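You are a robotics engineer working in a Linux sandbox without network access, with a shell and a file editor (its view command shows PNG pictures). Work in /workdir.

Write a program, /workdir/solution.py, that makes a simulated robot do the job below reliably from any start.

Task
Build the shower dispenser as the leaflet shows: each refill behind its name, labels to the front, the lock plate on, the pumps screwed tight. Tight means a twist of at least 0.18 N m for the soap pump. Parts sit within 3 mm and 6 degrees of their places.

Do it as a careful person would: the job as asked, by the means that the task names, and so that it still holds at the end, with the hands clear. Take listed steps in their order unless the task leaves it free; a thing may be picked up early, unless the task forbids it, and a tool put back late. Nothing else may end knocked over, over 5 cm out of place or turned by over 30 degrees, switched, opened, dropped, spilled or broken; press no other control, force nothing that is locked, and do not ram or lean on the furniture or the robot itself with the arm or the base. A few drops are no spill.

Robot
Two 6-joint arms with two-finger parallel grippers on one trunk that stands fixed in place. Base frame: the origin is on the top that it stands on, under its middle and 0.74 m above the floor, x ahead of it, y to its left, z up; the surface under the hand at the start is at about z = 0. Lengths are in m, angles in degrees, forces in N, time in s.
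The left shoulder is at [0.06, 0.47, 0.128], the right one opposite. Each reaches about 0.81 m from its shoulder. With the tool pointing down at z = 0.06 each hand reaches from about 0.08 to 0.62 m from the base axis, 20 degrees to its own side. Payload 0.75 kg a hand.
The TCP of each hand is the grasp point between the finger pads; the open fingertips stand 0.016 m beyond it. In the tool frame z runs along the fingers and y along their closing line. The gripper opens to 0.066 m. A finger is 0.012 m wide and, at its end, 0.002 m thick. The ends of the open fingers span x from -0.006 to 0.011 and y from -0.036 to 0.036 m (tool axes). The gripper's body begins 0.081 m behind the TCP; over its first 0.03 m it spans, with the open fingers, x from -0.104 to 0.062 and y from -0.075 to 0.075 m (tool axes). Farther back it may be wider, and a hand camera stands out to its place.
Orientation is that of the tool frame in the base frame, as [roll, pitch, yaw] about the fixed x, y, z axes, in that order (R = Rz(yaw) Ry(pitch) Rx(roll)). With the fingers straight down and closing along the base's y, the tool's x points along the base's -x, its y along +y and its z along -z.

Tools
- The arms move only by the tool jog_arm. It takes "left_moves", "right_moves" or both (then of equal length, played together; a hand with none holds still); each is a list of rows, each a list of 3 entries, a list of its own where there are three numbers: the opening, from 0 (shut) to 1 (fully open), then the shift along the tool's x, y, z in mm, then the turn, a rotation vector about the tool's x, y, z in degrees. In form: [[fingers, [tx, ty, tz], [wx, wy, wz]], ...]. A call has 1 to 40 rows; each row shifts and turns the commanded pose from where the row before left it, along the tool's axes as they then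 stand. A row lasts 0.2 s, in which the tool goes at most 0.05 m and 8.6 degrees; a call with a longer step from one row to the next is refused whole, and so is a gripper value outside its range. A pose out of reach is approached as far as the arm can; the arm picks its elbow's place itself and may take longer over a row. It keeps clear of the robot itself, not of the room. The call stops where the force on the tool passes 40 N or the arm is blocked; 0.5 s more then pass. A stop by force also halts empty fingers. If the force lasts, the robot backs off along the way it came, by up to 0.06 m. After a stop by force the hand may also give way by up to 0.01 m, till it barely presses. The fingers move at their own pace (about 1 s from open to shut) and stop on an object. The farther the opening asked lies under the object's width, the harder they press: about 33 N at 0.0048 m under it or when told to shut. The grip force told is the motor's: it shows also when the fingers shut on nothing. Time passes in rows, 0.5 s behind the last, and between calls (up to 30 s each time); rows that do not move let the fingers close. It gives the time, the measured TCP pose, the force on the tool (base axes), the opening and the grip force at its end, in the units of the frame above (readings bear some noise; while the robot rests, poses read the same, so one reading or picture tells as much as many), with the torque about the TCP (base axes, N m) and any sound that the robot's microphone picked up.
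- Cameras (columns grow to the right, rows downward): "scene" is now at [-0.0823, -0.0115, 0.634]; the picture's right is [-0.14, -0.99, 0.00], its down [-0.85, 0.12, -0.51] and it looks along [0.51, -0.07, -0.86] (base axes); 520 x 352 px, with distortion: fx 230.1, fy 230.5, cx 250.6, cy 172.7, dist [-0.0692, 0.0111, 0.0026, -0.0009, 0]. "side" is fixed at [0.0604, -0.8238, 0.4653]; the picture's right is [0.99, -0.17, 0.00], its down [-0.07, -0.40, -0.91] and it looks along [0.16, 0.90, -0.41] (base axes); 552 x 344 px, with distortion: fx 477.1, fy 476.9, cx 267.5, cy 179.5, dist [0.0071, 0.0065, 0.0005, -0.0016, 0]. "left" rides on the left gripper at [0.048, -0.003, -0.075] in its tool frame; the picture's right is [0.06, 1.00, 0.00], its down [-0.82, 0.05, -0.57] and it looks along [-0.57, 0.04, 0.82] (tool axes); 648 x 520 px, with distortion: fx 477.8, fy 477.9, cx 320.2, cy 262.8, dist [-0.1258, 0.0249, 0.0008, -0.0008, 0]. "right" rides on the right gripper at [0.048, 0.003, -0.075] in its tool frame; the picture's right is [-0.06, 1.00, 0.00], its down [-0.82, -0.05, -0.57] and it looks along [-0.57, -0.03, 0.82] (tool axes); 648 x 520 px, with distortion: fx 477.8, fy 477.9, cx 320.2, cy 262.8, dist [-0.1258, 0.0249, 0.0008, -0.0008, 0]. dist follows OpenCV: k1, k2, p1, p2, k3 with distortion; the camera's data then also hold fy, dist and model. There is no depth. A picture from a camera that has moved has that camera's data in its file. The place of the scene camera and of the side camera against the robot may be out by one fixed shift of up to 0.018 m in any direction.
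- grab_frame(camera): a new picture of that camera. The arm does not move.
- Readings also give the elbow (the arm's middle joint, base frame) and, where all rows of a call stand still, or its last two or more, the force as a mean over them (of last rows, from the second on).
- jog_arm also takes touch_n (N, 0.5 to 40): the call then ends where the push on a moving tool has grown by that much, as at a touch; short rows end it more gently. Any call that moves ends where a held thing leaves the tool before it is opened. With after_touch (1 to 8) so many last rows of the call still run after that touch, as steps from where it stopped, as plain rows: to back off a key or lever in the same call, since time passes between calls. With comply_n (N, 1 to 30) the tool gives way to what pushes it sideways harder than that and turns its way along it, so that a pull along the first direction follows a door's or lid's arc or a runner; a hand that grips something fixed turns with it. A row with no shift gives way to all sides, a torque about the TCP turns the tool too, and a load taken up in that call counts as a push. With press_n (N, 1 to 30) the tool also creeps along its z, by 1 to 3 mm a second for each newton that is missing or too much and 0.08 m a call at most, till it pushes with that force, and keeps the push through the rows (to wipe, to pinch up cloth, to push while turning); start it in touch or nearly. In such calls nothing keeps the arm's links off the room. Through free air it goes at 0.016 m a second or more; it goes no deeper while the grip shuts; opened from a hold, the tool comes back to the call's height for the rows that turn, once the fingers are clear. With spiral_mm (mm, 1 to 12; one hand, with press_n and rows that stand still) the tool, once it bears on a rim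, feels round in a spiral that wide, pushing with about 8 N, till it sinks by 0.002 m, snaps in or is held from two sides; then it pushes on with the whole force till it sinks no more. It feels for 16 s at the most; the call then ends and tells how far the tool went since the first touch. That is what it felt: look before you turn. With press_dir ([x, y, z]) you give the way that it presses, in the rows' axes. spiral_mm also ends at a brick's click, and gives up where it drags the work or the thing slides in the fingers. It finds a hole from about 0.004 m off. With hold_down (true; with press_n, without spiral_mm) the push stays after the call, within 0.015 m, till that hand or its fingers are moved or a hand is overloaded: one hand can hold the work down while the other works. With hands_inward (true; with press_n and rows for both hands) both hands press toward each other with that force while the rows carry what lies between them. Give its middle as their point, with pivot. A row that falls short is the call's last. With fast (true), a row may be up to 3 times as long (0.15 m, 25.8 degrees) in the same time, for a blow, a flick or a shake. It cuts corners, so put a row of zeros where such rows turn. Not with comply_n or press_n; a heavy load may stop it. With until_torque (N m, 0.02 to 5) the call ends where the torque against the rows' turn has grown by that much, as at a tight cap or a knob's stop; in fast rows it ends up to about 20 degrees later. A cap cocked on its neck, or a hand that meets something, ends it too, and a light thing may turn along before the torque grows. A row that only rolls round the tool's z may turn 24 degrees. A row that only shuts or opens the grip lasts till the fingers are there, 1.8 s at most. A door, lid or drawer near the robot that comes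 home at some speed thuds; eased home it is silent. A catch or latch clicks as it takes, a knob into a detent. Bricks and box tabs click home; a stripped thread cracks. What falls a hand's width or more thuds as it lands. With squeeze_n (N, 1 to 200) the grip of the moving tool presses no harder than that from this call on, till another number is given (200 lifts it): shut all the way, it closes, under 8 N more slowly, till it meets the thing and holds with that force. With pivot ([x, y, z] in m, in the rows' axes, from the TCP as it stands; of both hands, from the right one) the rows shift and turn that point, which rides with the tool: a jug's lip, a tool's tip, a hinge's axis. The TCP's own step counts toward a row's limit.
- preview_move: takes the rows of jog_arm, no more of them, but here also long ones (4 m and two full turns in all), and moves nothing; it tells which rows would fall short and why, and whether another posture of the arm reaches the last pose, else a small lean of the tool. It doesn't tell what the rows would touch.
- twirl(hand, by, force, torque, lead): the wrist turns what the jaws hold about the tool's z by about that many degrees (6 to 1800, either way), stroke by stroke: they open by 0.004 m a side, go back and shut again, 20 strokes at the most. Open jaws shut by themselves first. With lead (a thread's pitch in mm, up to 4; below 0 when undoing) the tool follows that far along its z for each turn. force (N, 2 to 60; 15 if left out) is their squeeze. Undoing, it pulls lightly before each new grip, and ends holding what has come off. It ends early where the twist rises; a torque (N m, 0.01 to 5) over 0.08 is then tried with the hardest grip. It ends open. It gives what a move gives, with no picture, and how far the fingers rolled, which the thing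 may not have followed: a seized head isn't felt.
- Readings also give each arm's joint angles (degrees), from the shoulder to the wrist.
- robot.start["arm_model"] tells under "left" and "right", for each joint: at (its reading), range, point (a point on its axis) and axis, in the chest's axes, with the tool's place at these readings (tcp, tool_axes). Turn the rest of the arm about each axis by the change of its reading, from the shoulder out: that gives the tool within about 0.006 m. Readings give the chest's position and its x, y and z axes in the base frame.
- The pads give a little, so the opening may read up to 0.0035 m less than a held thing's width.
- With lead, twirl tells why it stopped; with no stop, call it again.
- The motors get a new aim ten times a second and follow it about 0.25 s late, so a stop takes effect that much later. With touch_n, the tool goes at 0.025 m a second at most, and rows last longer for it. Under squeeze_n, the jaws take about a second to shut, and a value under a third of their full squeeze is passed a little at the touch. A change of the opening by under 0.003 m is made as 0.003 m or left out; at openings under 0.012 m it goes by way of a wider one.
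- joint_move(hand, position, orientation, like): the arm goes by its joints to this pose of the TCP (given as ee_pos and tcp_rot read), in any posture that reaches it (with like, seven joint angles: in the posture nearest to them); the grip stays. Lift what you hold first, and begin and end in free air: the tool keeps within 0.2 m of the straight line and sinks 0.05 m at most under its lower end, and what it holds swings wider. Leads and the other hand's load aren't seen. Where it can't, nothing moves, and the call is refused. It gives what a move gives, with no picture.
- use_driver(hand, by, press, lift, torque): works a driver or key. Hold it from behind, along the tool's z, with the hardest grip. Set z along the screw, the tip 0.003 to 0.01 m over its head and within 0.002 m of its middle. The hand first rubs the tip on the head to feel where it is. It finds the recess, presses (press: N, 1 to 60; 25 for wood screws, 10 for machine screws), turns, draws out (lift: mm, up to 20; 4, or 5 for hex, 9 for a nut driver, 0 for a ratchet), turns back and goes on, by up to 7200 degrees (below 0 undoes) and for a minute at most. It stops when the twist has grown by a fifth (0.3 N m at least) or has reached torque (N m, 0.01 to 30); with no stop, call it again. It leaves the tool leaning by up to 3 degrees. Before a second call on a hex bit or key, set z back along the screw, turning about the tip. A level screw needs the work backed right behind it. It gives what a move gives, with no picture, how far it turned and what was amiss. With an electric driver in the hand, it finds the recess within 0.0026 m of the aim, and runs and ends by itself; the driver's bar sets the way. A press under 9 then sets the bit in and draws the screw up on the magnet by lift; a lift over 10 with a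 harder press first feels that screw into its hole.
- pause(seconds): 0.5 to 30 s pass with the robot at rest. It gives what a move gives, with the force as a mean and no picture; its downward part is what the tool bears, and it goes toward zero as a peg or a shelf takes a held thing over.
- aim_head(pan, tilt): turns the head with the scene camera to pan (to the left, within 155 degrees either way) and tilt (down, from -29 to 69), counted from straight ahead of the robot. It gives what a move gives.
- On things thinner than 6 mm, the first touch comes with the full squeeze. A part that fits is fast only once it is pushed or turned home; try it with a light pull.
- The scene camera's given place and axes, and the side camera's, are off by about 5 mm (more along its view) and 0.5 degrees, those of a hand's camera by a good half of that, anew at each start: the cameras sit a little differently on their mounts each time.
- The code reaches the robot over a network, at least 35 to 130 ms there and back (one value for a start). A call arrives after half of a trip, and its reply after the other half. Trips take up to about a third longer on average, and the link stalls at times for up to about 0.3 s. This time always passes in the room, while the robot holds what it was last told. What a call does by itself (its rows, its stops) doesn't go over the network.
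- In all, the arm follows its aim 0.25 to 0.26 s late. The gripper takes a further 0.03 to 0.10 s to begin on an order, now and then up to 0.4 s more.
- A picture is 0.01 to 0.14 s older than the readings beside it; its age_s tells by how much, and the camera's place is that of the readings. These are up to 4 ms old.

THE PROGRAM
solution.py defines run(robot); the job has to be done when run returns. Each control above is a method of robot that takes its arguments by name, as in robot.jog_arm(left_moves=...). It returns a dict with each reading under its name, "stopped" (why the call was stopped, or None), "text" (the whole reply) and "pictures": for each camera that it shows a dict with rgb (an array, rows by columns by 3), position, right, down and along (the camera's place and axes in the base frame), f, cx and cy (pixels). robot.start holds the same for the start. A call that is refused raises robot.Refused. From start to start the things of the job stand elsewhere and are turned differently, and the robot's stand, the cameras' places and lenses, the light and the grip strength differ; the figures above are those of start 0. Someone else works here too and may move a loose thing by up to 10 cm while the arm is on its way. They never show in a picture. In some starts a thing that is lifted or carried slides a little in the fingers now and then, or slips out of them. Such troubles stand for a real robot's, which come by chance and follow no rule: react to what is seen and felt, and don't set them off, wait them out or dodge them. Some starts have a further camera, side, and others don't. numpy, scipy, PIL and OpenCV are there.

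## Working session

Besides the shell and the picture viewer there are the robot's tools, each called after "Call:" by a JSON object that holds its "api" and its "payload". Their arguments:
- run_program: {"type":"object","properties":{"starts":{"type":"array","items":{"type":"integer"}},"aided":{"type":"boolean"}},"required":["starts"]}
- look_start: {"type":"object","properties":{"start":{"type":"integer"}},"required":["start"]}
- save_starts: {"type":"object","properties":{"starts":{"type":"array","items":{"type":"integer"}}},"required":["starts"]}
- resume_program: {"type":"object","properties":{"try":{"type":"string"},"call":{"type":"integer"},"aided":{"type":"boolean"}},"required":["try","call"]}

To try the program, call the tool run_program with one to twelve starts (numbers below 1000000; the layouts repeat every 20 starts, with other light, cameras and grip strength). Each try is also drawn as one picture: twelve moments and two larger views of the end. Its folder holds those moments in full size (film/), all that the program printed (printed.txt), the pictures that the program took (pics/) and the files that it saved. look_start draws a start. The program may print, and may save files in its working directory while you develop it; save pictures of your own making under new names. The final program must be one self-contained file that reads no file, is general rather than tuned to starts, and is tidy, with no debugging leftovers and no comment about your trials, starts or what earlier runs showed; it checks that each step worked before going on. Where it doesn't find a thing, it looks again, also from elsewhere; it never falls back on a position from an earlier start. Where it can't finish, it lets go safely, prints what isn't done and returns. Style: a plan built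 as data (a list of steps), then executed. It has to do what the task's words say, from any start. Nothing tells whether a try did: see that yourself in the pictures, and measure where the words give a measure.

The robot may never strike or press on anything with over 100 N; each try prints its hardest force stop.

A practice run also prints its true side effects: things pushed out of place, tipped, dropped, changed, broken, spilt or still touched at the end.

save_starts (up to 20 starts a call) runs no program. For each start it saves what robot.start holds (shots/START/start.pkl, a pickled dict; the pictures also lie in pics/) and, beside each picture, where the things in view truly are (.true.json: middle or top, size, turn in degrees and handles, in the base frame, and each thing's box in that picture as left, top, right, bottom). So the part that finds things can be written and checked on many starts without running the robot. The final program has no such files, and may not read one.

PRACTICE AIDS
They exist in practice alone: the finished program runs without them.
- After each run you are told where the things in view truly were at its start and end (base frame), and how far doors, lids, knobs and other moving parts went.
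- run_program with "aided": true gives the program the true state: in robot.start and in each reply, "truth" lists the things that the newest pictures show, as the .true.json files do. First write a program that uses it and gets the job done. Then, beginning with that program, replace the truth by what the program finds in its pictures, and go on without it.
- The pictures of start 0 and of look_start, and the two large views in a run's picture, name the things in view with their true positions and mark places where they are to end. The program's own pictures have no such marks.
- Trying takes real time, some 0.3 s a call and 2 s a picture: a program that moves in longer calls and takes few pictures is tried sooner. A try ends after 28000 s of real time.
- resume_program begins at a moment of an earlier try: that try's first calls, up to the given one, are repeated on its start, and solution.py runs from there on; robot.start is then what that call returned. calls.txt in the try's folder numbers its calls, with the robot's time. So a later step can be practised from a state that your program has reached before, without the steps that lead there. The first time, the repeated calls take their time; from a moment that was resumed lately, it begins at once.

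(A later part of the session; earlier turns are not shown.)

```bash
cd /workdir && cat src/c_vision.py src/d_world.py
```

```text
# ---------------------------------------------------------------- matching shapes in pictures

FLATNESS = np.diag(spread(0.2, 0.2, 0.2, 0.15, 0.15, 0.15) ** 2)


def picture_pose(picture):
    axes = np.array([picture["right"], picture["down"], picture["along"]], float).T
    u, _, vt = np.linalg.svd(axes)
    return pose(picture["position"], u @ vt)


class View:
    """One picture, with its lens and the frame of its camera."""

    def __init__(self, picture, camera):
        rgb = np.asarray(picture["rgb"], np.float32)
        self.camera = camera
        self.colour = cv2.GaussianBlur(rgb, (0, 0), 1.2)
        self.light = cv2.GaussianBlur((rgb / 255) ** 2.2, (0, 0), 0.7)
        self.focal = np.array([picture["f"], picture.get("fy", picture["f"])])
        self.centre = np.array([picture["cx"], picture["cy"]])
        self.lens = np.array(picture.get("dist", np.zeros(5)), float)
        self.free = np.zeros(rgb.shape[:2], np.uint8)
        self.free[4:-4, 4:-4] = 1

    def pixels(self, points):
        """Where points given in the camera's frame show."""
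        x, y = (points[..., i] / np.maximum(points[..., 2], 1e-3) for i in (0, 1))
        k1, k2, p1, p2 = self.lens[:4]
        r2 = np.minimum(x * x + y * y, 2.2)
        gain = 1 + k1 * r2 + k2 * r2 * r2
        return np.stack([x * gain + 2 * p1 * x * y + p2 * (r2 + 2 * x * x),
                         y * gain + 2 * p2 * x * y + p1 * (r2 + 2 * y * y)], -1) * self.focal + self.centre

    @staticmethod
    def read(image, pixels):
        """The image's values at a table of pixels."""
        return cv2.remap(image, pixels.astype(np.float32), None, cv2.INTER_LINEAR, borderMode=cv2.BORDER_REPLICATE)

    def cover(self, points, margin):
        """Leaves out of the picture the hull of these points (in the camera's frame)."""
        hull = cv2.convexHull(np.clip(self.pixels(points), -5000, 5000).round().astype(np.int32))
        cv2.fillConvexPoly(self.free, hull, 0)
        cv2.polylines(self.free, [hull], True, 0, 2 * margin)

    def cover_fingers(self, opening):
        for hull, sign in itertools.product(FINGER_HULLS, (-1, 1)):
            corners = (hull + opening / 2 * Y) * (1, sign, 1)
            points = np.linspace(corners[:, None], corners[None], 6).reshape(-1, 3)
            self.cover(apply(inv(self.camera.local), points), 6)

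    def visible(self, shape, T, others=()):
        """The edge points that show when shape has the pose T in the camera's frame."""
        eye = inv(T)[:3, 3]
        edges = shape.edges(eye)
        seen = apply(T, edges["points"])
        edges["pixels"] = self.pixels(seen)
        keep = edges["shows"] & (seen[:, 2] > 0.02) & (self.read(self.free, edges["pixels"][None])[0] > 0)
        keep[keep] = ~shape.hides(edges["probe"][keep], eye)
        for other, to_other in others:
            keep[keep] = ~other.hides(apply(to_other @ T, edges["probe"][keep]), to_other[:3, 3])
        edges = {key: value[keep] for key, value in edges.items()}

        def slope(direction):
            return (self.pixels(apply(T, edges["points"] + 1e-5 * direction)) - edges["pixels"]) / 1e-5

        edges["tangent"] = unit(slope(edges["along"]))
        normal = edges["tangent"][:, ::-1] * (-1, 1)
        edges["normal"] = normal * np.where(dot(normal, slope(edges["out"])) < 0, -1, 1)[:, None]
        shift = np.stack([dot(slope(axis), edges["normal"]) for axis in (X, Y, Z)], 1)
        edges["jacobian"] = np.c_[shift, np.cross(edges["points"], shift)]
        return edges

    @staticmethod
    def contrast(inside, outside, tint):
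        """How strongly the colour steps, in the expected way where there is one."""
        step = inside - outside
        size = np.where(tint.any(-1), np.maximum(dot(step, tint), 0), 0.8 * np.sqrt(dot(step, step)))
        return size / np.sqrt(((inside + outside).mean(-1) / 2 + 20) / 100)

    def match(self, edges, reach, width):
        """For each edge point: the offset to the picture's edge along its normal, and that edge's strength."""
        steps = np.arange(-reach - 1, reach + 1.01, 0.5)
        line = edges["pixels"][:, None] + steps[:, None] * edges["normal"][:, None]
        light = sum(self.read(self.light, line + k * edges["tangent"][:, None]) for k in (-2, 0, 2)) / 3
        colour = 255 * light ** (1 / 2.2)
        size = self.contrast(colour[:, :-4], colour[:, 4:], edges["tint"][:, None])
        steps, rows = steps[2:-2], np.arange(len(line))
        peak = (size > np.roll(size, 1, 1)) & (size >= np.roll(size, -1, 1)) & (size > 4)
        peak[:, [0, -1]] = False
        strength = peak * size ** 2 / (size ** 2 + 100) * np.sqrt(size / (size.max(1, keepdims=True) + 1e-6))
        best = (strength / (1 + (steps / width) ** 2)).argmax(1)

        def summit(curve, i):
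            a, b, c = (curve[rows, np.clip(i + k, 0, len(steps) - 1)] for k in (-1, 0, 1))
            return steps[i] + np.clip(0.25 * (a - c) / np.minimum(a - 2 * b + c, -1e-9), -0.3, 0.3), b >= np.maximum(a, c)

        steepness = np.linalg.norm(light[:, :-4] - light[:, 4:], axis=2)
        near = abs(np.arange(len(steps)) - best[:, None]) <= 2
        exact, is_summit = summit(steepness, (steepness * near).argmax(1))
        return np.where(is_summit, exact, summit(size, best)[0]), strength[rows, best]

    def search(self, edges, T, doubt):
        """A few motions within the doubt (a covariance) that bring the edges onto the picture's."""
        rng = np.random.default_rng(0)
        some = rng.permutation(len(edges["points"]))[:120]
        points, normal, tint, weight = (edges[key][some] for key in ("points", "normal", "tint", "weight"))
        root = np.linalg.cholesky(doubt)
        sway = np.percentile(np.linalg.norm(edges["jacobian"] @ root, axis=1), 80)
        best = np.zeros((1, 6))
        for scatter, gap in ((1.4, np.clip(sway / 3, 2, 9)), (0.4, np.clip(sway / 5, 2, 6)), (0.2, 3), (0.08, 2)):
            draws = np.r_[best, best[rng.integers(len(best), size=1500)] + scatter * rng.normal(size=(1500, 6))]
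            motion = (draws @ root.T)[:, None]
            swing = np.cross(motion[..., 3:], points)
            pixels = self.pixels(apply(T, points + motion[..., :3] + swing + np.cross(motion[..., 3:], swing) / 2))
            size = self.contrast(*(self.read(self.colour, pixels + k * gap * normal) for k in (-1, 1)), tint)
            score = (size / (size + 20) * self.read(self.free, pixels)) @ weight / weight.sum()
            best = draws[np.argsort(0.002 * dot(draws, draws) - score)[:30]]
        chosen = []
        for motion in best @ root.T:
            if all(abs(edges["jacobian"] @ (motion - other)).mean() > 2 for other in chosen):
                chosen.append(motion)
        return chosen[:2]

    def refine(self, shape, T, doubt, others, motion):
        prior = np.linalg.inv(doubt)
        for reach, width in ((8, 4), (6, 2.5), (4, 1.5), (3, 1), (3, 1)):
            edges = self.visible(shape, T @ exp(motion), others)
            if len(edges["points"]) < 12:
                return None
            offset, strength = self.match(edges, reach, width)
            weighted = edges["jacobian"].T * edges["weight"] * strength / (width ** 2 + offset ** 2)
            information = weighted @ edges["jacobian"]
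            change = np.linalg.solve(information + prior, weighted @ offset - prior @ motion)
            motion = log(exp(motion) @ exp(change))
        found = np.minimum(2 * strength, 1) * np.exp(-(offset / 1.3) ** 2)
        return {"pose": T @ exp(motion), "slope": weighted @ offset - information @ change,
                "information": information, "count": len(found), "surprise": motion @ prior @ motion,
                "score": found @ edges["weight"] / edges["weight"].sum(), "support": found @ edges["weight"]}

    def fit(self, shape, T, doubt, others=()):
        """The best fit of shape near the pose T in the camera's frame; None if too little of it shows."""
        edges = self.visible(shape, T, others)
        if len(edges["points"]) < 20:
            return None
        starts = [np.zeros(6)]
        if np.percentile(dot(edges["jacobian"] @ doubt, edges["jacobian"]), 80) > 2.5 ** 2:
            starts += self.search(edges, T, doubt)
        fits = [self.refine(shape, T, doubt, others, motion) for motion in starts]
        return max(filter(None, fits), key=lambda fit: fit["score"] - 0.002 * fit["surprise"], default=None)


# ---------------------------------------------------------------- what is known of the room

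PLAY = spread(0.4, 0.4, 0.4, 0.1, 0.1, 0.06)


class Frame:
    """An uncertain pose relative to a parent frame (the table if there is none)."""

    def __init__(self, world, parent, local, sigma):
        self.world = world
        self.index = world.enrol(self)
        self.seat(parent, local, sigma)

    def seat(self, parent, local, sigma):
        """Gives the frame a new place, unrelated to what was known of it."""
        self.parent, self.local = parent, local
        self.world.covariance[self.index, :] = self.world.covariance[:, self.index] = 0
        self.loosen(sigma)

    def loosen(self, sigma):
        self.world.covariance[self.index, self.index] += np.diag(sigma ** 2)

    def pose(self):
        return self.parent.pose() @ self.local if self.parent else self.local

    def own_motion(self):
        return adjoint(self.pose())

    def jacobian(self):
        """How the frame moves with each unknown of the world."""
        J = self.parent.jacobian() if self.parent else np.zeros((6, len(self.world.covariance)))
        J[:, self.index] = self.own_motion()
        return J

    def correct(self, change):
        self.local = self.local @ exp(change)

    def rides_on(self, frame):
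        return self is frame or (self.parent is not None and self.parent.rides_on(frame))


class Joints(Frame):
    """The end of an arm; its unknowns are the offsets of the joints' readings."""

    def __init__(self, world, side):
        self.side, self.offsets, self.angles = side, np.zeros(6), np.zeros(6)
        foot = Frame(world, None, pose(SHOULDER[side]), spread(5, 5, 3, 0.4, 0.4, 0.1))
        super().__init__(world, foot, np.eye(4), DEG * np.array([0.7, 0.6, 0.6, 2.5, 2.5, 2.5]))

    def footing(self):
        return self.parent.pose() @ pose(-SHOULDER[self.side])

    def pose(self):
        return self.footing() @ forward(self.side, self.angles + self.offsets)

    def angles_for(self, T):
        """The readings at which the tool truly has the pose T."""
        return inverse(self.side, inv(self.footing()) @ T) - self.offsets

    def own_motion(self):
        _, axes, points = chain(self.side, self.angles + self.offsets)
        return adjoint(self.footing()) @ np.c_[np.cross(points, axes), axes].T

    def correct(self, change):
        self.offsets = self.offsets + change


class Thing(Frame):
    def __init__(self, world, name, kind, shape):
        self.name, self.kind, self.shape = name, kind, shape
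        self.located = False
        super().__init__(world, None, np.eye(4), np.full(6, 1e-6))


class World:
    """A Kalman filter over the errors of arms and cameras and the poses of the things."""

    def __init__(self):
        self.frames, self.covariance = [], np.zeros((0, 0))

    def enrol(self, frame):
        self.frames.append(frame)
        self.covariance = np.pad(self.covariance, (0, 6))
        return slice(len(self.covariance) - 6, len(self.covariance))

    def things(self):
        return [frame for frame in self.frames if isinstance(frame, Thing) and frame.located]

    @staticmethod
    def relation(frame, camera):
        """The frame's pose as the camera sees it, and how that changes with the unknowns."""
        T = frame.pose()
        return inv(camera.pose()) @ T, adjoint(inv(T)) @ (frame.jacobian() - camera.jacobian())

    def doubt(self, frame, camera):
        J = self.relation(frame, camera)[1]
        return J @ self.covariance @ J.T + FLATNESS

    def screens(self, view, thing):
        """The other things, each with the way from the camera's frame to its own."""
        eye = view.camera.pose()
        return [(other.shape, inv(other.pose()) @ eye) for other in self.things() if other is not thing]

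    def fit(self, view, thing, extra=np.zeros(6)):
        return view.fit(thing.shape, self.relation(thing, view.camera)[0],
                        self.doubt(thing, view.camera) + np.diag(extra ** 2), self.screens(view, thing))

    def learn(self, frame, camera, fit):
        """Takes a fit of the frame's shape into the filter."""
        H, done = fit["information"], np.zeros(len(self.covariance))
        for _ in range(3):
            T, J = self.relation(frame, camera)
            cross = self.covariance @ J.T
            gain = cross @ np.linalg.inv(np.eye(6) + H @ (J @ cross + FLATNESS))
            change = gain @ (fit["slope"] + H @ (log(inv(T) @ fit["pose"]) + J @ done)) - done
            for other in self.frames:
                other.correct(change[other.index])
            done += change
        self.covariance -= gain @ H @ cross.T
        self.covariance = (self.covariance + self.covariance.T) / 2
```

```bash
cd /workdir && cat src/f_plan.py src/g_arm.py
```

```text
# ---------------------------------------------------------------- finding grasps and routes

PAD = np.array([0.002, 0, 0.008])
WIDTH = {"bottle": 0.0478, "plate": 0.0414, "pump": 0.0308}
WRIST_REACH = 0.596


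def link_balls(side, q):
    """Balls along the upper arm, round its cranked end and along the forearm."""
    _, axes, (shoulder, _, elbow, wrist, _, _) = chain(side, q)
    corner = shoulder + rot(axes[1] * q[1]) @ (UPPER_ARM[2] * Z)
    centres = np.r_[np.linspace(shoulder, corner, 9)[4:], np.linspace(elbow, wrist, 9)]
    return np.c_[centres, np.full(len(centres), 0.034)]


def moved_balls(T, balls):
    return np.c_[apply(T, balls[:, :3]), balls[:, 3]]


def arm_balls(side, poses, opening, carried=None):
    """For each pose of the tool, balls that fill the arm and what it carries (a thing and its pose in the hand)."""
    hand = np.r_[finger_balls(opening), HAND_BALLS]
    if carried:
        hand = np.r_[hand, moved_balls(carried[1], CARRIED_BALLS[carried[0].kind])]
    return np.array([np.r_[moved_balls(T, hand), link_balls(side, inverse(side, T))] for T in poses])


def clearance(arm, poses, opening, carried=None, ignore=()):
    """For each pose of the tool, the least gap between the arm with what it carries and the room."""
    balls = arm_balls(arm.side, poses, opening, carried)
    points, radii = balls[..., :3], balls[..., 3]
    gaps = np.minimum(points[..., 2] - radii, 0.08)
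    for thing in arm.world.things():
        if thing not in ignore and not thing.rides_on(arm.tool) and not (carried and thing is carried[0]):
            local = apply(inv(thing.pose()), points)
            near = thing.shape.near(local, 0.08)
            if near.any():
                gaps[near] = np.minimum(gaps[near], thing.shape.distance(local[near]) - radii[near])
    return gaps.min(1)


def joint_room(arm, poses):
    return min(room_in_joints(arm.joints.angles_for(T)) for T in poses)


def sweep(side, start, goal, turns=0):
    """Poses from start to goal: the wrist swings round the shoulder, the tool turns about the vertical."""
    ends = []
    for T in (start, goal):
        x, y, z = T[:3, 3] - WRIST_TO_TCP * T[:3, 2] - SHOULDER[side]
        ends.append(np.array([np.arctan2(y, x), np.hypot(x, y), z]))
    yaw = heading(goal[:3, :3] @ start[:3, :3].T)
    lean = rotvec(rot(-Z * yaw) @ goal[:3, :3] @ start[:3, :3].T)
    yaw += 2 * np.pi * turns
    way = ends[1] - ends[0]
    length = np.linalg.norm(way * (max(ends[0][1], ends[1][1]) + 0.1, 1, 1))
    count = int(max(length / 0.025, np.hypot(yaw, 1.5 * np.linalg.norm(lean)) / (7 * DEG))) + 1
    poses = []
    for share in np.arange(1, count + 1) / count:
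        azimuth, out, height = ends[0] + share * way
        R = rot(Z * yaw * share) @ rot(lean * share) @ start[:3, :3]
        wrist = SHOULDER[side] + (out * np.cos(azimuth), out * np.sin(azimuth), height)
        poses.append(pose(wrist + WRIST_TO_TCP * R[:, 2], R))
    return poses


def overhead(side, T, height, swing=0):
    """The pose T brought up to a height, swung round the shoulder and drawn in where it is out of reach."""
    T = raised(T, max(height - T[2, 3], 0))
    wrist = T[:3, 3] - WRIST_TO_TCP * T[:3, 2] - SHOULDER[side]
    out = min(np.hypot(*wrist[:2]), np.sqrt(max(WRIST_REACH ** 2 - wrist[2] ** 2, 0.04)))
    shift = rot(Z * swing) @ unit(wrist * (1, 1, 0)) * out - wrist * (1, 1, 0)
    return pose(shift) @ T


def route(arm, start, goal, opening, carried=None, margins=(0.025, 0.012, 0.004)):
    """Legs of poses that lead from start to goal clear of everything; None if there are none."""
    ends = clearance(arm, [start, goal], opening, carried)
    first = arm.joints.angles_for(start)
    spare = min(room_in_joints(first), 0) - 2 * DEG
    routes = []
    for swing, rise in itertools.product((0, 0.15, -0.15), (None, 0, 0.04, 0.08, 0.12, 0.17)):
        stops = [start, goal]
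        if rise is not None:
            height = max(start[2, 3], goal[2, 3]) + rise
            stops[1:1] = [overhead(arm.side, start, height), overhead(arm.side, goal, height, swing)]
        elif swing:
            continue
        for turns in (0, 1, -1):
            legs = [sweep(arm.side, a, b, turns * (i == len(stops) // 2 - 1))
                    for i, (a, b) in enumerate(itertools.pairwise(stops))]
            poses = sum(legs, [])
            angles = np.array([first] + [arm.joints.angles_for(T) for T in poses])
            if min(map(room_in_joints, angles)) > spare and abs(np.diff(angles, axis=0)).max() < 30 * DEG:
                break
        else:
            continue
        gaps = clearance(arm, poses, opening, carried)
        eased = [np.linalg.norm([T[:3, 3] - end[:3, 3] for T in poses], axis=1) * 0.2 + gap - 0.002
                 for end, gap in zip((start, goal), ends)]
        margin = np.where(gaps < np.minimum(*eased), gaps, np.inf).min()
        if margin >= margins[0]:
            return legs
        routes.append((margin, legs))
    return next((legs for least in margins for margin, legs in routes if margin >= least), None)


def grasp_at(point, azimuth, tilt):
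    """The tool's pose that has the pads on a point, turned about z and tilted about the closing line."""
    return pose(point) @ turned(Z * azimuth * DEG) @ DOWN @ turned(Y * tilt * DEG) @ pose(-PAD)


def grasps(kind):
    """The tool's possible poses in a thing's frame, each with a cost."""
    if kind == "bottle":
        choices = itertools.product([0.078], range(0, 360, 90), range(-60, 61, 10))
    elif kind == "plate":
        choices = itertools.product([0.004], (0, 180), range(-40, 41, 10))
    else:
        choices = itertools.product([0.087], range(0, 360, 15), range(-60, 61, 10))
    spout = plain_shape([((-4.3, -28.7, 108.9), (4.3, -9, 115.2))])
    fingers = np.vstack([finger_balls(WIDTH[kind] + more) for more in (0, 0.01, 0.02)])
    for height, azimuth, tilt in choices:
        grasp = grasp_at(height * Z, azimuth, tilt)
        if kind != "pump" or (spout.distance(apply(grasp, fingers[:, :3])) - fingers[:, 3]).min() > 0.005:
            yield grasp, (tilt / 40) ** 2


# ---------------------------------------------------------------- moving an arm

FULL_OPENING = 0.066
SLACK = DEG * np.array([0.25, 0.5, 0.38, 0.17, 0.12, 0.27])
LEAST_TURN = DEG * np.array([0.04, 0.08, 0.08, 0.15, 0.12, 0.2])


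def tool_reading(reply, side):
    roll, pitch, yaw = DEG * np.array(reply[side + "_tcp_rot"])
    return pose(reply[side + "_ee_pos"], rot(Z * yaw) @ rot(Y * pitch) @ rot(X * roll))


class Arm:
    """Moves one arm to true poses, allowing for the sag and the friction of its joints."""

    def __init__(self, robot, world, side):
        self.robot, self.world, self.side = robot, world, side
        self.mount = inv(tool_reading(robot.start, side)) @ picture_pose(robot.start["pictures"][side])
        self.joints = Joints(world, side)
        self.tool = Frame(world, self.joints, np.eye(4), PLAY)
        self.camera = Frame(world, self.tool, self.mount, spread(3.5, 3.5, 3.5, 0.3, 0.3, 0.3))
        self.grip = 1.0
        self.note(robot.start)
        self.restart()

    def note(self, reply):
        self.reply = reply
        self.opening = reply[self.side + "_opening"]
        self.joints.angles = inverse(self.side, tool_reading(reply, self.side))
        self.tool.seat(self.joints, np.eye(4), PLAY)

    def restart(self):
        """After the robot has given up its aim, it stands where it is."""
        self.aim, self.sag, self.sense = self.joints.angles.copy(), np.zeros(6), np.zeros(6)

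    def pose(self):
        return self.tool.pose()

    def view(self):
        picture = self.robot.grab_frame(camera=self.side)["pictures"][self.side]
        self.joints.angles = inverse(self.side, picture_pose(picture) @ inv(self.mount))
        self.tool.seat(self.joints, np.eye(4), PLAY)
        return View(picture, self.camera)

    def jog(self, rows, **options):
        for first in range(0, len(rows), 40):
            self.note(self.robot.jog_arm(**{self.side + "_moves": rows[first:first + 40]}, **options))
            if self.reply["stopped"]:
                self.restart()
                return False
        return True

    def follow(self, waypoints, free=True, **options):
        """Goes through joint readings, a row each. In free air it learns the sag from where it ends."""
        start = last = self.joints.angles
        rows, moved = [], np.zeros(6, bool)
        for q in waypoints:
            moving = abs(q - last) > LEAST_TURN
            moved |= moving
            self.sense = np.where(moving, np.sign(q - last), self.sense)
            last = np.where(moving, q, last)
            aim = np.where(moving, q + self.sag + self.sense * SLACK, self.aim)
            step = log(inv(forward(self.side, self.aim)) @ forward(self.side, aim))
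            count = int(max(np.linalg.norm(step[:3]) / 0.042, np.linalg.norm(step[3:]) / (7.8 * DEG))) + 1
            for a, b in itertools.pairwise(np.linspace(self.aim, aim, count + 1)):
                step = log(inv(forward(self.side, a)) @ forward(self.side, b))
                rows.append([self.grip, (step[:3] / MM).tolist(), (step[3:] / DEG).tolist()])
            self.aim = aim
        if not self.jog(rows + [[self.grip, [0, 0, 0], [0, 0, 0]]], **options):
            return False
        if free:
            gain = 0.9 if abs(last - start).max() > 10 * DEG else 0.6
            self.sag += moved * gain * (self.aim - self.joints.angles - self.sense * SLACK - self.sag)
        return True

    def go(self, poses, **options):
        return self.follow([self.joints.angles_for(T) for T in poses], **options)

    def straight(self, goal, step=0.012, **options):
        start = self.joints.pose()
        way = log(inv(start) @ goal)
        count = int(max(np.linalg.norm(way[:3]) / step, np.linalg.norm(way[3:]) / (5 * DEG))) + 1
        return self.go([start @ exp(way * (i + 1) / count) for i in range(count)], **options)

    def miss(self, goal, point):
        """How far a point of the tool is from where it would be at the goal."""
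        return apply(goal, point) - apply(self.joints.pose(), point)

    def settle(self, goal, point=PAD, tolerance=1.2 * MM, tries=6):
        """Brings a point of the tool to its place; the wrist is left alone while it is nearly right."""
        for _ in range(tries):
            q = self.joints.angles_for(goal)
            calm = (abs(q - self.joints.angles) < 0.6 * DEG) & (np.arange(6) > 2)
            if calm[3:].all() and np.linalg.norm(self.miss(goal, point) * (1, 1, 0.5)) < tolerance:
                break
            q[calm] = self.joints.angles[calm]
            T, axes, points = chain(self.side, q + self.joints.offsets)
            lever = np.cross(axes, apply(T, point) - points)[:3].T
            error = apply(inv(self.joints.footing()) @ goal, point) - apply(T, point)
            q[:3] += np.linalg.solve(lever.T @ lever + 1e-4 * np.eye(3), lever.T @ error)
            self.follow([q])

    def set_grip(self, opening, **options):
        self.grip = float(np.clip(opening / FULL_OPENING, 0, 1))
        self.jog([[self.grip, [0, 0, 0], [0, 0, 0]]] * 2, **options)
```

```bash
cd /workdir && cat dev/build.py dev/dbg.py dev/x0.py dev/e10.py
```

```text
import sys,glob
def source(extra=()):
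    return ''.join(open(f).read() for f in sorted(glob.glob('/workdir/src/[a-z]_*.py'))).rstrip()+'\n'+''.join('\n\n'+open(f).read() for f in extra)
if __name__=='__main__':
    open('/workdir/dev/lib.py','w').write(source())
    if len(sys.argv)>1: open('/workdir/solution.py','w').write(source([f'/workdir/dev/{n}.py' for n in sys.argv[1:] if n!='final']))
import pickle,time,traceback
np.set_printoptions(precision=2,suppress=True,linewidth=200)
OFF={'dispenser holder':(0,0,.07),'shampoo refill':(0,0,.06),'conditioner refill':(0,0,.06),'body wash refill':(0,0,.06),'lock plate':(0,0,.003),'soap pump':(0,-.0065,.058),'pump stand':(0,0,.037)}
def tpose(t):
    R=rot(Z*DEG*t['yaw']); return pose(np.array(t['centre'])-R@OFF[t['name']],R)
def md(d): return np.r_[d[:3]/MM,d[3:]/DEG]
class Logged:
    def __init__(s,robot): s.r=robot; s.start=robot.start; s.Refused=robot.Refused; s.log=[('start',{},robot.start)]; s.truth=robot.start.get('truth')
    def __getattr__(s,name):
        def f(**k):
            o=getattr(s.r,name)(**k); s.log.append((name,k,o))
            if name=='grab_frame' and 'truth' in o: s.truth=o['truth']
            if o.get('stopped'): print('  #',len(s.log)-1,name,'STOP',o['stopped'])
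            for l in o.get('text','').split('\n'):
                if 'sound' in l.lower() or 'heard' in l.lower(): print('  #',len(s.log)-1,l)
            return o
        return f
    def save(s,pics=True):
        for n,k,o in s.log:
            for p in o.get('pictures',{}).values(): p['rgb']=np.asarray(p['rgb'],np.uint8) if pics and 'rgb' in p else None
        pickle.dump(s.log,open('log.pkl','wb'))
def draw(view,world,scale=1.5):
    im=(255*view.light[...,::-1]**(.6/2.2)).astype(np.uint8)
    im=cv2.resize(im,None,fx=scale,fy=scale,interpolation=cv2.INTER_CUBIC)
    for t in world.things():
        e=view.visible(t.shape,world.relation(t,view.camera)[0],world.screens(view,t))
        for u in e['pixels']: cv2.circle(im,tuple(np.round(((u+.5)*scale-.5)*8).astype(int)),8,(0,0,255),-1,cv2.LINE_AA,3)
    return im
PARK={s:pose((.33,.39*k,.28))@turned(Z*-k*15*DEG)@DOWN for s,k in (('left',1),('right',-1))}
class Exp:
    def __init__(s,robot):
        s.r=r=Logged(robot); s.w=w=World(); r.start.setdefault('pictures',{}); [r.start['pictures'].setdefault(k,dict(position=[0,0,0],right=X,down=Y,along=Z)) for k in SHOULDER]; s.A={k:Arm(r,w,k) for k in SHOULDER}; s.T={}; s.pumps=[]; s.n=0
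        s.mast=Thing(w,'mast','fixed',plain_shape(rods=[(-10,55,0,700)])); s.mast.located=True
    def init(s):
        for a in s.A.values(): s.travel(a,PARK[a.side])
        s.r.grab_frame(camera='scene'); w=s.w
        for t in s.r.truth:
            n=t['name']
            if n not in OFF: continue
            kind={'dispenser holder':'holder','lock plate':'plate','soap pump':'pump','pump stand':'stand'}.get(n,'bottle')
            sh={'holder':holder_shape,'plate':plate_shape,'pump':pump_shape,'stand':stand_shape}.get(kind,lambda:bottle_shape(n[:-7]))()
            th=Thing(w,n,kind,sh); th.located=True
            th.seat(None,tpose(t),spread(1,1,.2,.1,.1,1) if kind!='pump' else spread(2,2,1,2,2,2))
            if kind=='pump': s.pumps.append(th)
            else: s.T[n[:-7] if kind=='bottle' else kind]=th
        for a in s.A.values():
            v=a.view(); f=v.fit(finger_shape(a.opening),w.relation(a.tool,a.camera)[0],w.doubt(a.tool,a.camera)); print('fingers',f['score']); w.learn(a.tool,a.camera,f)
    def travel(s,a,T,carried=None):
        legs=route(a,a.pose(),T,a.opening,carried)
        if legs is None: raise RuntimeError('no route')
        for l in legs: a.go(l)
    def look(s,a,tag=''):
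        v=a.view(); v.cover_fingers(a.opening); w=s.w; out=[]
        for t in sorted(w.things(),key=lambda t:-len(v.visible(t.shape,w.relation(t,v.camera)[0])['points']) if t.kind!='fixed' else 0):
            if t.kind=='fixed': continue
            f=w.fit(v,t)
            if f:
                ok=f['score']>.5 and f['count']>30 and f['surprise']<40; out.append('%s %d %.2f %.0f%s'%(t.name[:7],f['count'],f['score'],f['surprise'],'' if ok else '!'))
                if ok: w.learn(t,v.camera,f)
        print('#%d look'%(len(s.r.log)-1),a.side,tag,' | '.join(out))
        s.mast.located=False; cv2.imwrite('v%03d.png'%(len(s.r.log)-1),draw(v,w,1)); s.mast.located=True
    def true(s,th):
        ts=[t for t in s.r.truth if t['name']==th.name]
        if not ts: return None
        t=min(ts,key=lambda t:np.linalg.norm(np.array(t['centre'])-apply(th.pose(),OFF[th.name]))); return t
    def cmp(s,th):
        t=s.true(th)
        if t: print('    ',th.name,'true',np.array(t['centre'])/MM,t['yaw'],t['tilt'],'est-true',(apply(th.pose(),OFF[th.name])-t['centre'])/MM,'yaw %.1f tilt %.1f'%(heading(th.pose())/DEG,angle_between(th.pose()[:3,2],Z)/DEG))
    def survey(s,a,things):
        rng=np.random.default_rng(1)
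        for th in things:
            for _ in range(500):
                az=rng.uniform(-np.pi,np.pi); R=rot(rng.uniform(0,.5)*np.array([np.cos(az),np.sin(az),0]))@rot(Z*rng.uniform(-np.pi,np.pi))@DOWN[:3,:3]
                T=pose(th.pose()[:3,3]+[0,0,.04]-R@(np.array([.048,0,-.075])+rng.uniform(.2,.3)*np.array([-.4,0,.92])),R)
                if joint_room(a,[T])>5*DEG and clearance(a,[T],.066)[0]>.05 and T[0,3]<.4: break
            s.travel(a,T); s.look(a,th.name)
    def choose(s,arms,th,targets,lift,hover):
        C=[]
        for a in arms:
            for G,c in grasps(th.kind):
                P=th.pose()@G; pk=[P@pose(-.06*Z),P,raised(P,lift)]; r1=joint_room(a,pk)
                if r1<0: continue
                for Tg in targets:
                    Q=Tg@G; pl=[raised(Q,hover),Q,Q@pose(-.05*Z)]; r2=joint_room(a,pl)
                    if r2>0: C.append((c+sum(max(0,1-r/(20*DEG))**2 for r in (r1,r2)),len(C),a,G,Tg,pk,pl))
        for c,_,a,G,Tg,pk,pl in sorted(C):
            op=min(WIDTH[th.kind]+.018,.066)
            if clearance(a,pk,op,ignore=(th,)).min()<.004 or clearance(a,pl,op,ignore=(th,)).min()<-.002: continue
            if route(a,pk[2],pl[0],WIDTH[th.kind],(th,inv(G))) is None: continue
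            print('choose',th.name,a.side,'cost %.2f'%c,'tilt %.0f'%(angle_between(G[:3,2],-Z)/DEG),a.joints.angles_for(pk[1])/DEG,a.joints.angles_for(pl[1])/DEG); return a,G,Tg
        raise RuntimeError('no grasp')
    def F(s,a): return np.array(a.reply[a.side+'_ft_force']),np.array(a.reply[a.side+'_ft_torque'])
    def pick(s,a,th,G,lift,squeeze=200):
        a.set_grip(min(WIDTH[th.kind]+.018,.066)); s.travel(a,th.pose()@G@pose(-.06*Z)); s.look(a,'hover'); s.cmp(th)
        a.straight(th.pose()@G@pose(-.02*Z)); a.settle(th.pose()@G@pose(-.02*Z)); s.look(a,'near'); a.straight(th.pose()@G); a.settle(th.pose()@G); print('  miss',a.miss(th.pose()@G,PAD)/MM)
        a.set_grip(0,squeeze_n=squeeze); print('  opening',a.opening,a.reply[a.side+'_finger_force'])
        th.seat(a.tool,inv(a.pose())@th.pose(),spread(2,2,2,2,2,2)); s.look(a,'gripped'); s.cmp(th); print('  in hand',md(log(G@th.local)))
        a.straight(raised(a.pose(),lift)); th.loosen(spread(1,1,1,2,2,1)); a.joints.loosen(np.full(6,.1*DEG)); s.look(a,'lifted'); s.cmp(th); print('  in hand',md(log(G@th.local)),a.opening)
    def place(s,a,th,target,hover,tip,depths):
        goal=lambda h:raised(target(),h)@inv(th.local)
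        s.travel(a,goal(hover),(th,th.local)); th.loosen(spread(.5,.5,.5,1,1,.5)); s.look(a,'hover'); s.cmp(th)
        pt=apply(th.local,tip); a.settle(goal(hover),pt); s.look(a,'settled'); s.cmp(th); print('  miss',a.miss(goal(hover),pt)/MM,md(log(inv(raised(target(),hover))@th.pose())))
        entry=depths; trim=np.zeros(3); stuck=0
        for i in range(40):
            h=-a.miss(goal(0),pt)[2]; free=h>entry+.006; step=.004 if h>entry-.006 else .008
            if h<entry-.03 and h>.025: step=.015
            a.straight(pose(trim)@goal(h-step-.002*stuck),step=.004,free=free); m=a.miss(goal(0),pt)
            if not free: trim=np.clip(trim+.6*m*(1,1,0),-.004,.004)
            stuck=stuck+1 if h+m[2]<.001 else 0
            print('  h %.1f'%(-m[2]/MM),'miss',m[:2]/MM,'trim',trim[:2]/MM,stuck,*s.F(a))
            if stuck>=(1 if -m[2]<.003 else 4): break
        s.look(a,'down'); s.cmp(th)
    def release(s,a,th,parent,local,sig):
        a.set_grip(WIDTH[th.kind]+.014); th.seat(parent,local,sig); s.T['holder'].loosen(spread(1,1,0,0,0,.5)); s.look(a,'released'); s.cmp(th); a.restart()
        a.straight(a.pose()@pose(-.05*Z)); s.look(a,'back'); s.cmp(th); s.cmp(s.T['holder']); print('  local',md(log(inv(local)@th.local)))
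    def dump(s,name):
        F=s.w.frames
        pickle.dump(dict(P=s.w.covariance,fr=[(F.index(f.parent) if f.parent else None,f.local,getattr(f,'offsets',None),getattr(f,'name',None),getattr(f,'kind',None)) for f in F],arms={k:(a.aim,a.sag,a.sense,a.grip,a.mount) for k,a in s.A.items()}),open(name,'wb')); print('dumped at',len(s.r.log)-1)
    def load(s,name):
        D=pickle.load(open(name,'rb')); w=s.w
        for par,loc,off,n,kind in D['fr'][len(w.frames):]:
            th=Thing(w,n,kind,{'holder':holder_shape,'plate':plate_shape,'pump':pump_shape,'stand':stand_shape}.get(kind,lambda:bottle_shape(n[:-7]))()); th.located=True
            if kind=='pump': s.pumps.append(th)
            else: s.T[n[:-7] if kind=='bottle' else kind]=th
        for f,(par,loc,off,n,kind) in zip(w.frames,D['fr']):
            f.parent=None if par is None else w.frames[par]; f.local=loc
            if off is not None: f.offsets=off
        w.covariance=D['P']
        for k,a in s.A.items(): a.aim,a.sag,a.sense,a.grip,a.mount=D['arms'][k]
def first_part(s):
    s.init(); L,R=s.A['left'],s.A['right']; T=s.T; H=T['holder']
    s.survey(R,[T['stand'],H,T['plate'],H]); s.travel(R,PARK['right'])
    s.survey(L,[T['shampoo'],T['plate'],H,T['body wash'],H])
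    for n in sorted(REFILLS,key=lambda n:apply(H.pose(),X*REFILLS[n]['pocket']*MM)[1]):
        th=T[n]; loc=pose(np.array([REFILLS[n]['pocket'],0,POCKET_FLOOR])*MM)
        a,G,_=s.choose([L],th,[H.pose()@loc],.03,.04); s.pick(a,th,G,.03)
        s.place(a,th,lambda:H.pose()@loc,.04,np.zeros(3),.026); s.release(a,th,H,loc,spread(1,1,3,1,1,1))
    th=T['plate']; locs=[pose(Z*POST_SHOULDER*MM)@turned(Z*k) for k in (0,np.pi)]
    a,G,Tg=s.choose([L,R],th,[H.pose()@l for l in locs],.03,.036); loc=inv(H.pose())@Tg
    if a is R: s.travel(L,PARK['left'])
    s.pick(a,th,G,.03); s.place(a,th,lambda:H.pose()@loc,.036,np.zeros(3),.026); s.release(a,th,H,loc,spread(1,1,3,1,1,1))
    if a is L: s.travel(L,PARK['left'])
def run(robot):
    s=Exp(robot); s.mast.located=False
    for n,(p,sh) in FIXTURES.items():
        t=Thing(s.w,n,'fixed',sh); t.local=pose(p); t.located=True
    try:
        for a in s.A.values(): s.travel(a,PARK[a.side]); print(a.joints.angles/DEG)
        for pan,tilt in ((30,60),(-30,60),(0,62)):
            s.r.aim_head(pan=pan,tilt=tilt); s.r.grab_frame(camera='scene')
        for a,k in zip(s.A.values(),(1,-1)):
            a.view()
            for p,az in (((.36,.25*k,.25),-k*20),((.3,.05*k,.24),-k*60),((.36,.2*k,.2),-k*130)):
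                T=pose(p)@turned(Z*az*DEG)@DOWN@turned(Y*5*DEG)
                try: s.travel(a,T); a.view()
                except RuntimeError: print('no route',p)
            s.r.grab_frame(camera='scene')
            s.travel(a,PARK[a.side])
    except Exception: traceback.print_exc(file=__import__('sys').stdout)
    finally: s.r.save()
```

```bash
cd /workdir && cat dev/e6.py dev/e7.py dev/e9.py dev/e11.py dev/t2.py dev/f4.py dev/mont.py; ls runs | tail -30; ls runs/016_start120 runs/016_start120/pics; cat runs/016_start120/printed.txt
```

```text
def run(robot):
    s=Exp(robot)
    try:
        first_part(s); R=s.A['right']; H=s.T['holder']; s.dump('a.pkl')
        b=min([s.T[n] for n in REFILLS],key=lambda t:t.pose()[1,3]); th=s.pumps[0]; loc=pose(Z*.038)
        a,G,Tg=s.choose([R],th,[b.pose()@loc],.075,.093)
        s.pick(a,th,G,.075); s.place(a,th,lambda:b.pose()@loc,.093,np.zeros(3),.081); s.dump('b.pkl')
        s.release(a,th,b,loc,spread(1,1,5,2,2,3)); s.dump('c.pkl')
    except Exception: traceback.print_exc(file=__import__('sys').stdout)
    finally: s.r.save()
def run(robot):
    s=Exp(robot)
    try:
        s.load('/workdir/runs/009_start5/c.pkl'); R=a=s.A['right']; H=s.T['holder']; th=s.pumps[0]
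        s.T['plate'].located=False
        s.look(a,'start'); s.cmp(th)
        best=None
        for az in range(0,360,15):
            if min(az%180,180-az%180)>80 and min(az%180,180-az%180)<100: pass
            G=grasp_at(.087*Z,az,0)
            P=pose(th.pose()[:3,3])@turned(Z*heading(th.pose()))@G
            q=a.joints.angles_for(P)
            if az in (90,270): print(az,q/DEG)
            if az in (90,270) and (best is None or q[5]<best[0]): best=(q[5],G)
        G=best[1]
        def goal(): return pose(th.pose()[:3,3])@turned(Z*heading(th.pose()))@G
        a.set_grip(.05); s.travel(a,raised(goal(),.05)); s.look(a,'hover'); s.cmp(th)
        for stroke in range(7):
            a.settle(raised(goal(),.04)); a.straight(goal()); a.settle(goal()); print('q',a.joints.angles/DEG)
            a.set_grip(0,squeeze_n=200); print('opening',a.opening); s.look(a,'gripped'); s.cmp(th)
            rel=inv(a.pose())@th.pose()
            for k in range(4):
                P=a.joints.pose(); c=apply(P,PAD)
                ps=[pose(c)@turned(-Z*DEG*7.5*(i+1))@pose(-c)@P for i in range(6)]
                ok=a.go(ps,free=False,until_torque=.3)
                s.r.grab_frame(camera='right'); t=s.true(th)
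                print(stroke,k,'q6 %.1f'%(a.joints.angles[5]/DEG),'tcp',a.pose()[:3,3]/MM,*s.F(a),'true',t and (t['centre'],t['yaw'],t['tilt']),[ (u['centre'],u['yaw']) for u in s.r.truth if u['name']=='dispenser holder'])
                if not ok: break
            th.seat(None,a.pose()@rel,spread(2,2,3,2,2,10))
            a.set_grip(.05); a.restart(); s.look(a,'open'); s.cmp(th)
            if not ok: s.dump('d.pkl'); break
            G=G@turned(Z*np.pi)
            G=grasp_at(.087*Z,heading(G@inv(DOWN))/DEG,0)
            a.straight(raised(a.pose(),.045)); s.travel(a,raised(goal(),.045)); s.look(a,'hover'); s.cmp(th)
    except Exception: traceback.print_exc(file=__import__('sys').stdout)
    finally: s.r.save()
def run(robot):
    s=Exp(robot)
    try:
        s.load('/workdir/runs/009_start5/a.pkl'); R=a=s.A['right']; H=s.T['holder']; th=s.pumps[1]
        s.T['plate'].located=False
        b=s.T['conditioner']; loc=pose(Z*.038)@turned(Z*100*DEG)
        a,G,Tg=s.choose([R],th,[b.pose()@loc],.075,.093)
        s.pick(a,th,G,.075); s.place(a,th,lambda:b.pose()@loc,.093,np.zeros(3),.081)
        s.release(a,th,b,loc,spread(1,1,5,2,2,3)); s.dump('c.pkl')
        def goal(az): return pose(th.pose()[:3,3])@turned(Z*heading(th.pose()))@grasp_at(.087*Z,az,0)
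        for stroke in range(8):
            az=min((90,270),key=lambda az:a.joints.angles_for(goal(az))[5])
            a.set_grip(.05); s.travel(a,raised(goal(az),.045)); s.look(a,'hover')
            a.straight(goal(az)); a.settle(goal(az))
            a.set_grip(0,squeeze_n=200)
            rel=inv(a.pose())@th.pose()
            for k in range(4):
                P=a.joints.pose(); c=apply(P,PAD)
                ps=[pose(c)@turned(-Z*DEG*5*(i+1))@pose(-c)@P for i in range(9)]
                ok=a.go(ps,free=False,until_torque=.25)
                s.r.grab_frame(camera='right'); t=s.true(th)
                print('S',stroke,k,'q6 %.1f'%(a.joints.angles[5]/DEG),a.opening,s.F(a)[1],t and (t['centre'],t['yaw'],t['tilt']),[ u['yaw'] for u in s.r.truth if u['name'] in('dispenser holder','conditioner refill')])
                if not ok: break
            if not ok: break
            th.seat(None,a.pose()@rel,spread(2,2,3,2,2,10))
            a.set_grip(.05); a.restart(); s.look(a,'open')
            a.straight(raised(a.pose(),.045))
        s.dump('d.pkl')
        for i in range(24):
            o=s.r.jog_arm(right_moves=[[0,[0,0,0],[0,0,4]],[0,[0,0,0],[0,0,0]],[0,[0,0,0],[0,0,0]]]); s.r.grab_frame(camera='right'); t=s.true(th)
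            print('T',i,o['right_joint angles'][-1],o['right_ft_torque'][2],o['right_opening'],t and t['yaw'],[ u['yaw'] for u in s.r.truth if u['name'] in('dispenser holder','conditioner refill')])
    except Exception: traceback.print_exc(file=__import__('sys').stdout)
    finally: s.r.save(False)
def run(robot):
    s=Exp(robot)
    try:
        s.load('/workdir/runs/012_start5/c.pkl'); R=a=s.A['right']; H=s.T['holder']; th=s.pumps[1]
        s.T['plate'].located=False
        def goal(az): return pose(th.pose()[:3,3])@turned(Z*heading(th.pose()))@grasp_at(.087*Z,az,0)
        def st(tag):
            s.r.grab_frame(camera='right'); t=s.true(th)
            print('S',tag,'q6 %.1f'%(a.joints.angles[5]/DEG),a.opening,*s.F(a),t and (t['centre'],t['yaw'],t['tilt']),[ (u['centre'][2],u['yaw']) for u in s.r.truth if u['name'] in('conditioner refill',)])
        for stroke,by in enumerate((100,180,180,180,150,60,60,60,60)):
            az=min((90,270),key=lambda az:np.sign(by)*a.joints.angles_for(goal(az))[5])
            a.set_grip(.05); s.travel(a,raised(goal(az),.045))
            a.straight(goal(az)); a.settle(goal(az))
            a.set_grip(0,squeeze_n=200)
            rel=inv(a.pose())@th.pose(); P0=a.joints.pose()
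            if stroke==0:
                for h in (.004,.008,.012,.016,.02): a.straight(raised(P0,h),step=.004); st(h)
            P=a.joints.pose(); c=apply(P,PAD); n=int(abs(by)/(7 if abs(by)>60 else 3))+1
            ps=[pose(c-Z*.003*by*(i+1)/n/360*(stroke>0))@turned(-Z*DEG*by*(i+1)/n)@pose(-c)@P for i in range(n)]
            ok=a.go(ps,free=False,until_torque=.3); st(by)
            if stroke==0:
                for h in (.008,.016,.021,.023): a.straight(raised(ps[-1],-h),step=.004,free=False); st(h)
            th.seat(None,a.pose()@rel,spread(2,2,3,2,2,10))
            a.set_grip(.05); a.restart(); s.look(a,'open'); s.cmp(th)
            a.straight(raised(a.pose(),.045))
            if not ok: break
        s.look(a,'end'); s.cmp(th)
    except Exception: traceback.print_exc(file=__import__('sys').stdout)
    finally: s.r.save(False)
from lib import *
import pickle,sys,time
np.set_printoptions(precision=2,suppress=True,linewidth=200)
OFF={'dispenser holder':(0,0,.07),'shampoo refill':(0,0,.06),'conditioner refill':(0,0,.06),'body wash refill':(0,0,.06),'lock plate':(0,0,.003),'soap pump':(0,-.0065,.058),'pump stand':(0,0,.037)}
def tpose(t):
    R=rot(Z*DEG*t['yaw']); return pose(np.array(t['centre'])-R@OFF[t['name']],R)
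def rpy(r): return rot(Z*r[2]*DEG)@rot(Y*r[1]*DEG)@rot(X*r[0]*DEG)
def draw(view,world,scale=1.5):
    im=(255*view.light[...,::-1]**(.6/2.2)).astype(np.uint8); im[view.free==0,0]//=2
    im=cv2.resize(im,None,fx=scale,fy=scale,interpolation=cv2.INTER_CUBIC)
    for t in world.things():
        e=view.visible(t.shape,world.relation(t,view.camera)[0],world.screens(view,t))
        for u in e['pixels']: cv2.circle(im,tuple(np.round(((u+.5)*scale-.5)*8).astype(int)),8,(0,0,255),-1,cv2.LINE_AA,3)
    return im
if __name__=='__main__':
  rng=np.random.default_rng(int(sys.argv[2])); run=sys.argv[1]
  L=pickle.load(open(f'/workdir/runs/{run}/log.pkl','rb')); w=World(); A={}; st=L[0][2]; TR={}
  for s in SHOULDER:
    j=Joints(w,s); tool=Frame(w,j,np.eye(4),PLAY); m=inv(pose(st[s+'_ee_pos'],rpy(st[s+'_tcp_rot'])))@picture_pose(st['pictures'][s])
    A[s]=(j,tool,Frame(w,tool,m,spread(3.5,3.5,3.5,.3,.3,.3)),m)
  tr=[o for n,k,o in L if n=='grab_frame' and k['camera']=='scene'][0]['truth']
  for t in tr:
    if t['name'] not in OFF or t['tilt']>20: continue
    n=t['name']; sh={'dispenser holder':holder_shape,'lock plate':plate_shape,'soap pump':pump_shape,'pump stand':stand_shape}.get(n,lambda:bottle_shape(n[:-7]))()
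    th=Thing(w,n,n,sh); sg=spread(8,8,.2,.1,.1,4) if 'soap' not in n else spread(8,8,1,2,2,8); th.seat(None,tpose(t)@exp(sg*rng.normal(size=6)),sg); th.located=True; TR[th]=tpose(t)
  pics=[]
  for i,(n,k,o) in enumerate(L):
    if 'left_ee_pos' in o: last=o
    if n=='grab_frame' and k['camera'] in A: pics.append((i,k['camera'],o['pictures'][k['camera']],last[k['camera']+'_opening']))
  ims=[]
  for s in A:
    ps=[p for p in pics if p[1]==s]; j,tool,cam,m=A[s]; order=list(rng.permutation(len(ps)-6)[:12])
    for n,(i,_,pic,op) in enumerate([ps[-6]]+[ps[k] for k in order]+[ps[-3],ps[-1]]):
        t0=time.time(); j.angles=inverse(s,picture_pose(pic)@inv(m)); tool.seat(j,np.eye(4),PLAY); v=View(pic,cam)
        if n==0:
            f=v.fit(finger_shape(op),w.relation(tool,cam)[0],w.doubt(tool,cam)); w.learn(tool,cam,f); print('fingers',f['score'],log(cam.local@inv(m))*np.r_[[1e3]*3,[57.3]*3]); continue
        v.cover_fingers(op); out=[]
        ts=sorted(w.things(),key=lambda t:-len(v.visible(t.shape,w.relation(t,cam)[0])['points']))
        for t in ts:
            f=w.fit(v,t)
            if f:
                ok=f['score']>.45 and f['count']>40; out.append('%s %d %.2f %.0f%s'%(t.name[:7],f['count'],f['score'],f['surprise'],'' if ok else '!'))
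                if ok: w.learn(t,cam,f)
        print(s,i,'%.1fs'%(time.time()-t0),np.degrees(j.offsets),' | '.join(out))
        if n in (1,8,13): ims.append(draw(v,w,1))
  for t,T in TR.items(): print(t.name,log(inv(T)@t.pose())*np.r_[[1e3]*3,[57.3]*3])
  cv2.imwrite('/workdir/tmp/a.png',np.vstack([np.hstack(ims[:3]),np.hstack(ims[3:])]))
import sys,json; sys.path.insert(0,'/workdir/dev')
from lib import *
exec(open('/workdir/dev/dbg.py').read())
import glob
def layout(s):
    out={}
    for f in sorted(glob.glob(f'/workdir/shots/{s}/pics/*.true.json')):
        d=json.load(open(f)); d=d if isinstance(d,list) else d.get('things',d)
        for t in d:
            out[(t['name'],tuple(np.round(t['centre'],2)))]=t
    return list(out.values())
if __name__=='__main__':
  for s in range(20):
    L=layout(s); H=tpose([t for t in L if t['name']=='dispenser holder'][0])
    row=[]
    for x in sorted((-.08,0,.08),key=lambda x:-apply(H,X*x)[1]):
        p=apply(H,X*x); row.append('%.3f/%.3f'%tuple(np.linalg.norm((p-SHOULDER[k])[:2]) for k in SHOULDER))
    print(s,row,'yaw %.0f'%(heading(H)/DEG))
import sys, cv2, numpy as np, os
def mont(files,out,cols=3,scale=1.0,flip=True):
    ims=[]
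    for f in files:
        im=cv2.imread(f)
        if flip and ('left' in f or 'right' in f): im=im[::-1,::-1].copy()
        im=cv2.resize(im,(int(648*scale),int(520*scale)),interpolation=cv2.INTER_CUBIC if scale>1 else cv2.INTER_AREA)
        cv2.putText(im,os.path.basename(f)[:-4],(5,20),0,0.6,(0,255,255),2); ims.append(im)
    while len(ims)%cols: ims.append(np.zeros_like(ims[0]))
    cv2.imwrite(out,np.vstack([np.hstack(ims[i:i+cols]) for i in range(0,len(ims),cols)]))
if __name__=='__main__':
    mont(sys.argv[4:],sys.argv[1],int(sys.argv[2]),float(sys.argv[3]))
013_start102
013_start103
013_start104
013_start105
013_start106
013_start107
013_start108
013_start109
014_start5
015_start5
016_start120
016_start121
016_start122
016_start123
016_start124
016_start125
016_start126
016_start127
016_start128
016_start129
017_start130
017_start131
017_start132
017_start133
017_start134
017_start135
017_start136
017_start137
017_start138
017_start139
runs/016_start120:
calls.txt
film
film.png
log.pkl
pics
printed.txt
solution.py

runs/016_start120/pics:
000_left.json
000_left.png
000_right.json
000_right.png
000_scene.json
000_scene.png
000_side.json
000_side.png
005_scene.json
005_scene.png
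007_scene.json
007_scene.png
009_scene.json
009_scene.png
010_left.json
010_left.png
012_left.json
012_left.png
015_left.json
015_left.png
017_left.json
017_left.png
018_scene.json
018_scene.png
020_right.json
020_right.png
023_right.json
023_right.png
025_right.json
025_right.png
028_right.json
028_right.png
029_scene.json
029_scene.png
[-15.96 -14.42  95.62  -0.81  98.79  -1.08]
[ 16.22 -13.99  94.99   0.2   98.89   1.55]
```

View /workdir/start0/pics/000_scene.png

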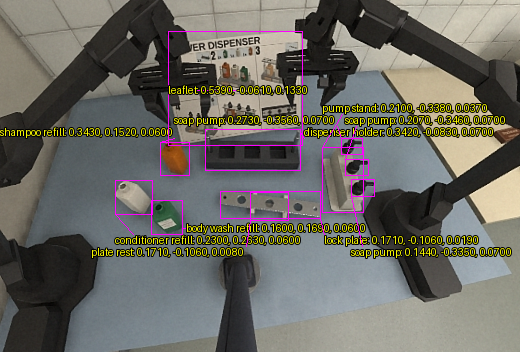

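```bash
cd /workdir && mkdir -p tmp && python - <<'E'
import cv2,glob,numpy as np
ims=[]
for d in sorted(glob.glob('runs/01[67]_start*'))[:12]:
    f=sorted(glob.glob(d+'/pics/*_scene.png'))[3]
    im=cv2.imread(f); cv2.putText(im,d[-3:],(5,20),0,.6,(0,255,255),2); ims.append(im)
cv2.imwrite('tmp/a.png',np.vstack([np.hstack(ims[i:i+3]) for i in range(0,12,3)]))
E
```

```text
(no output)
```

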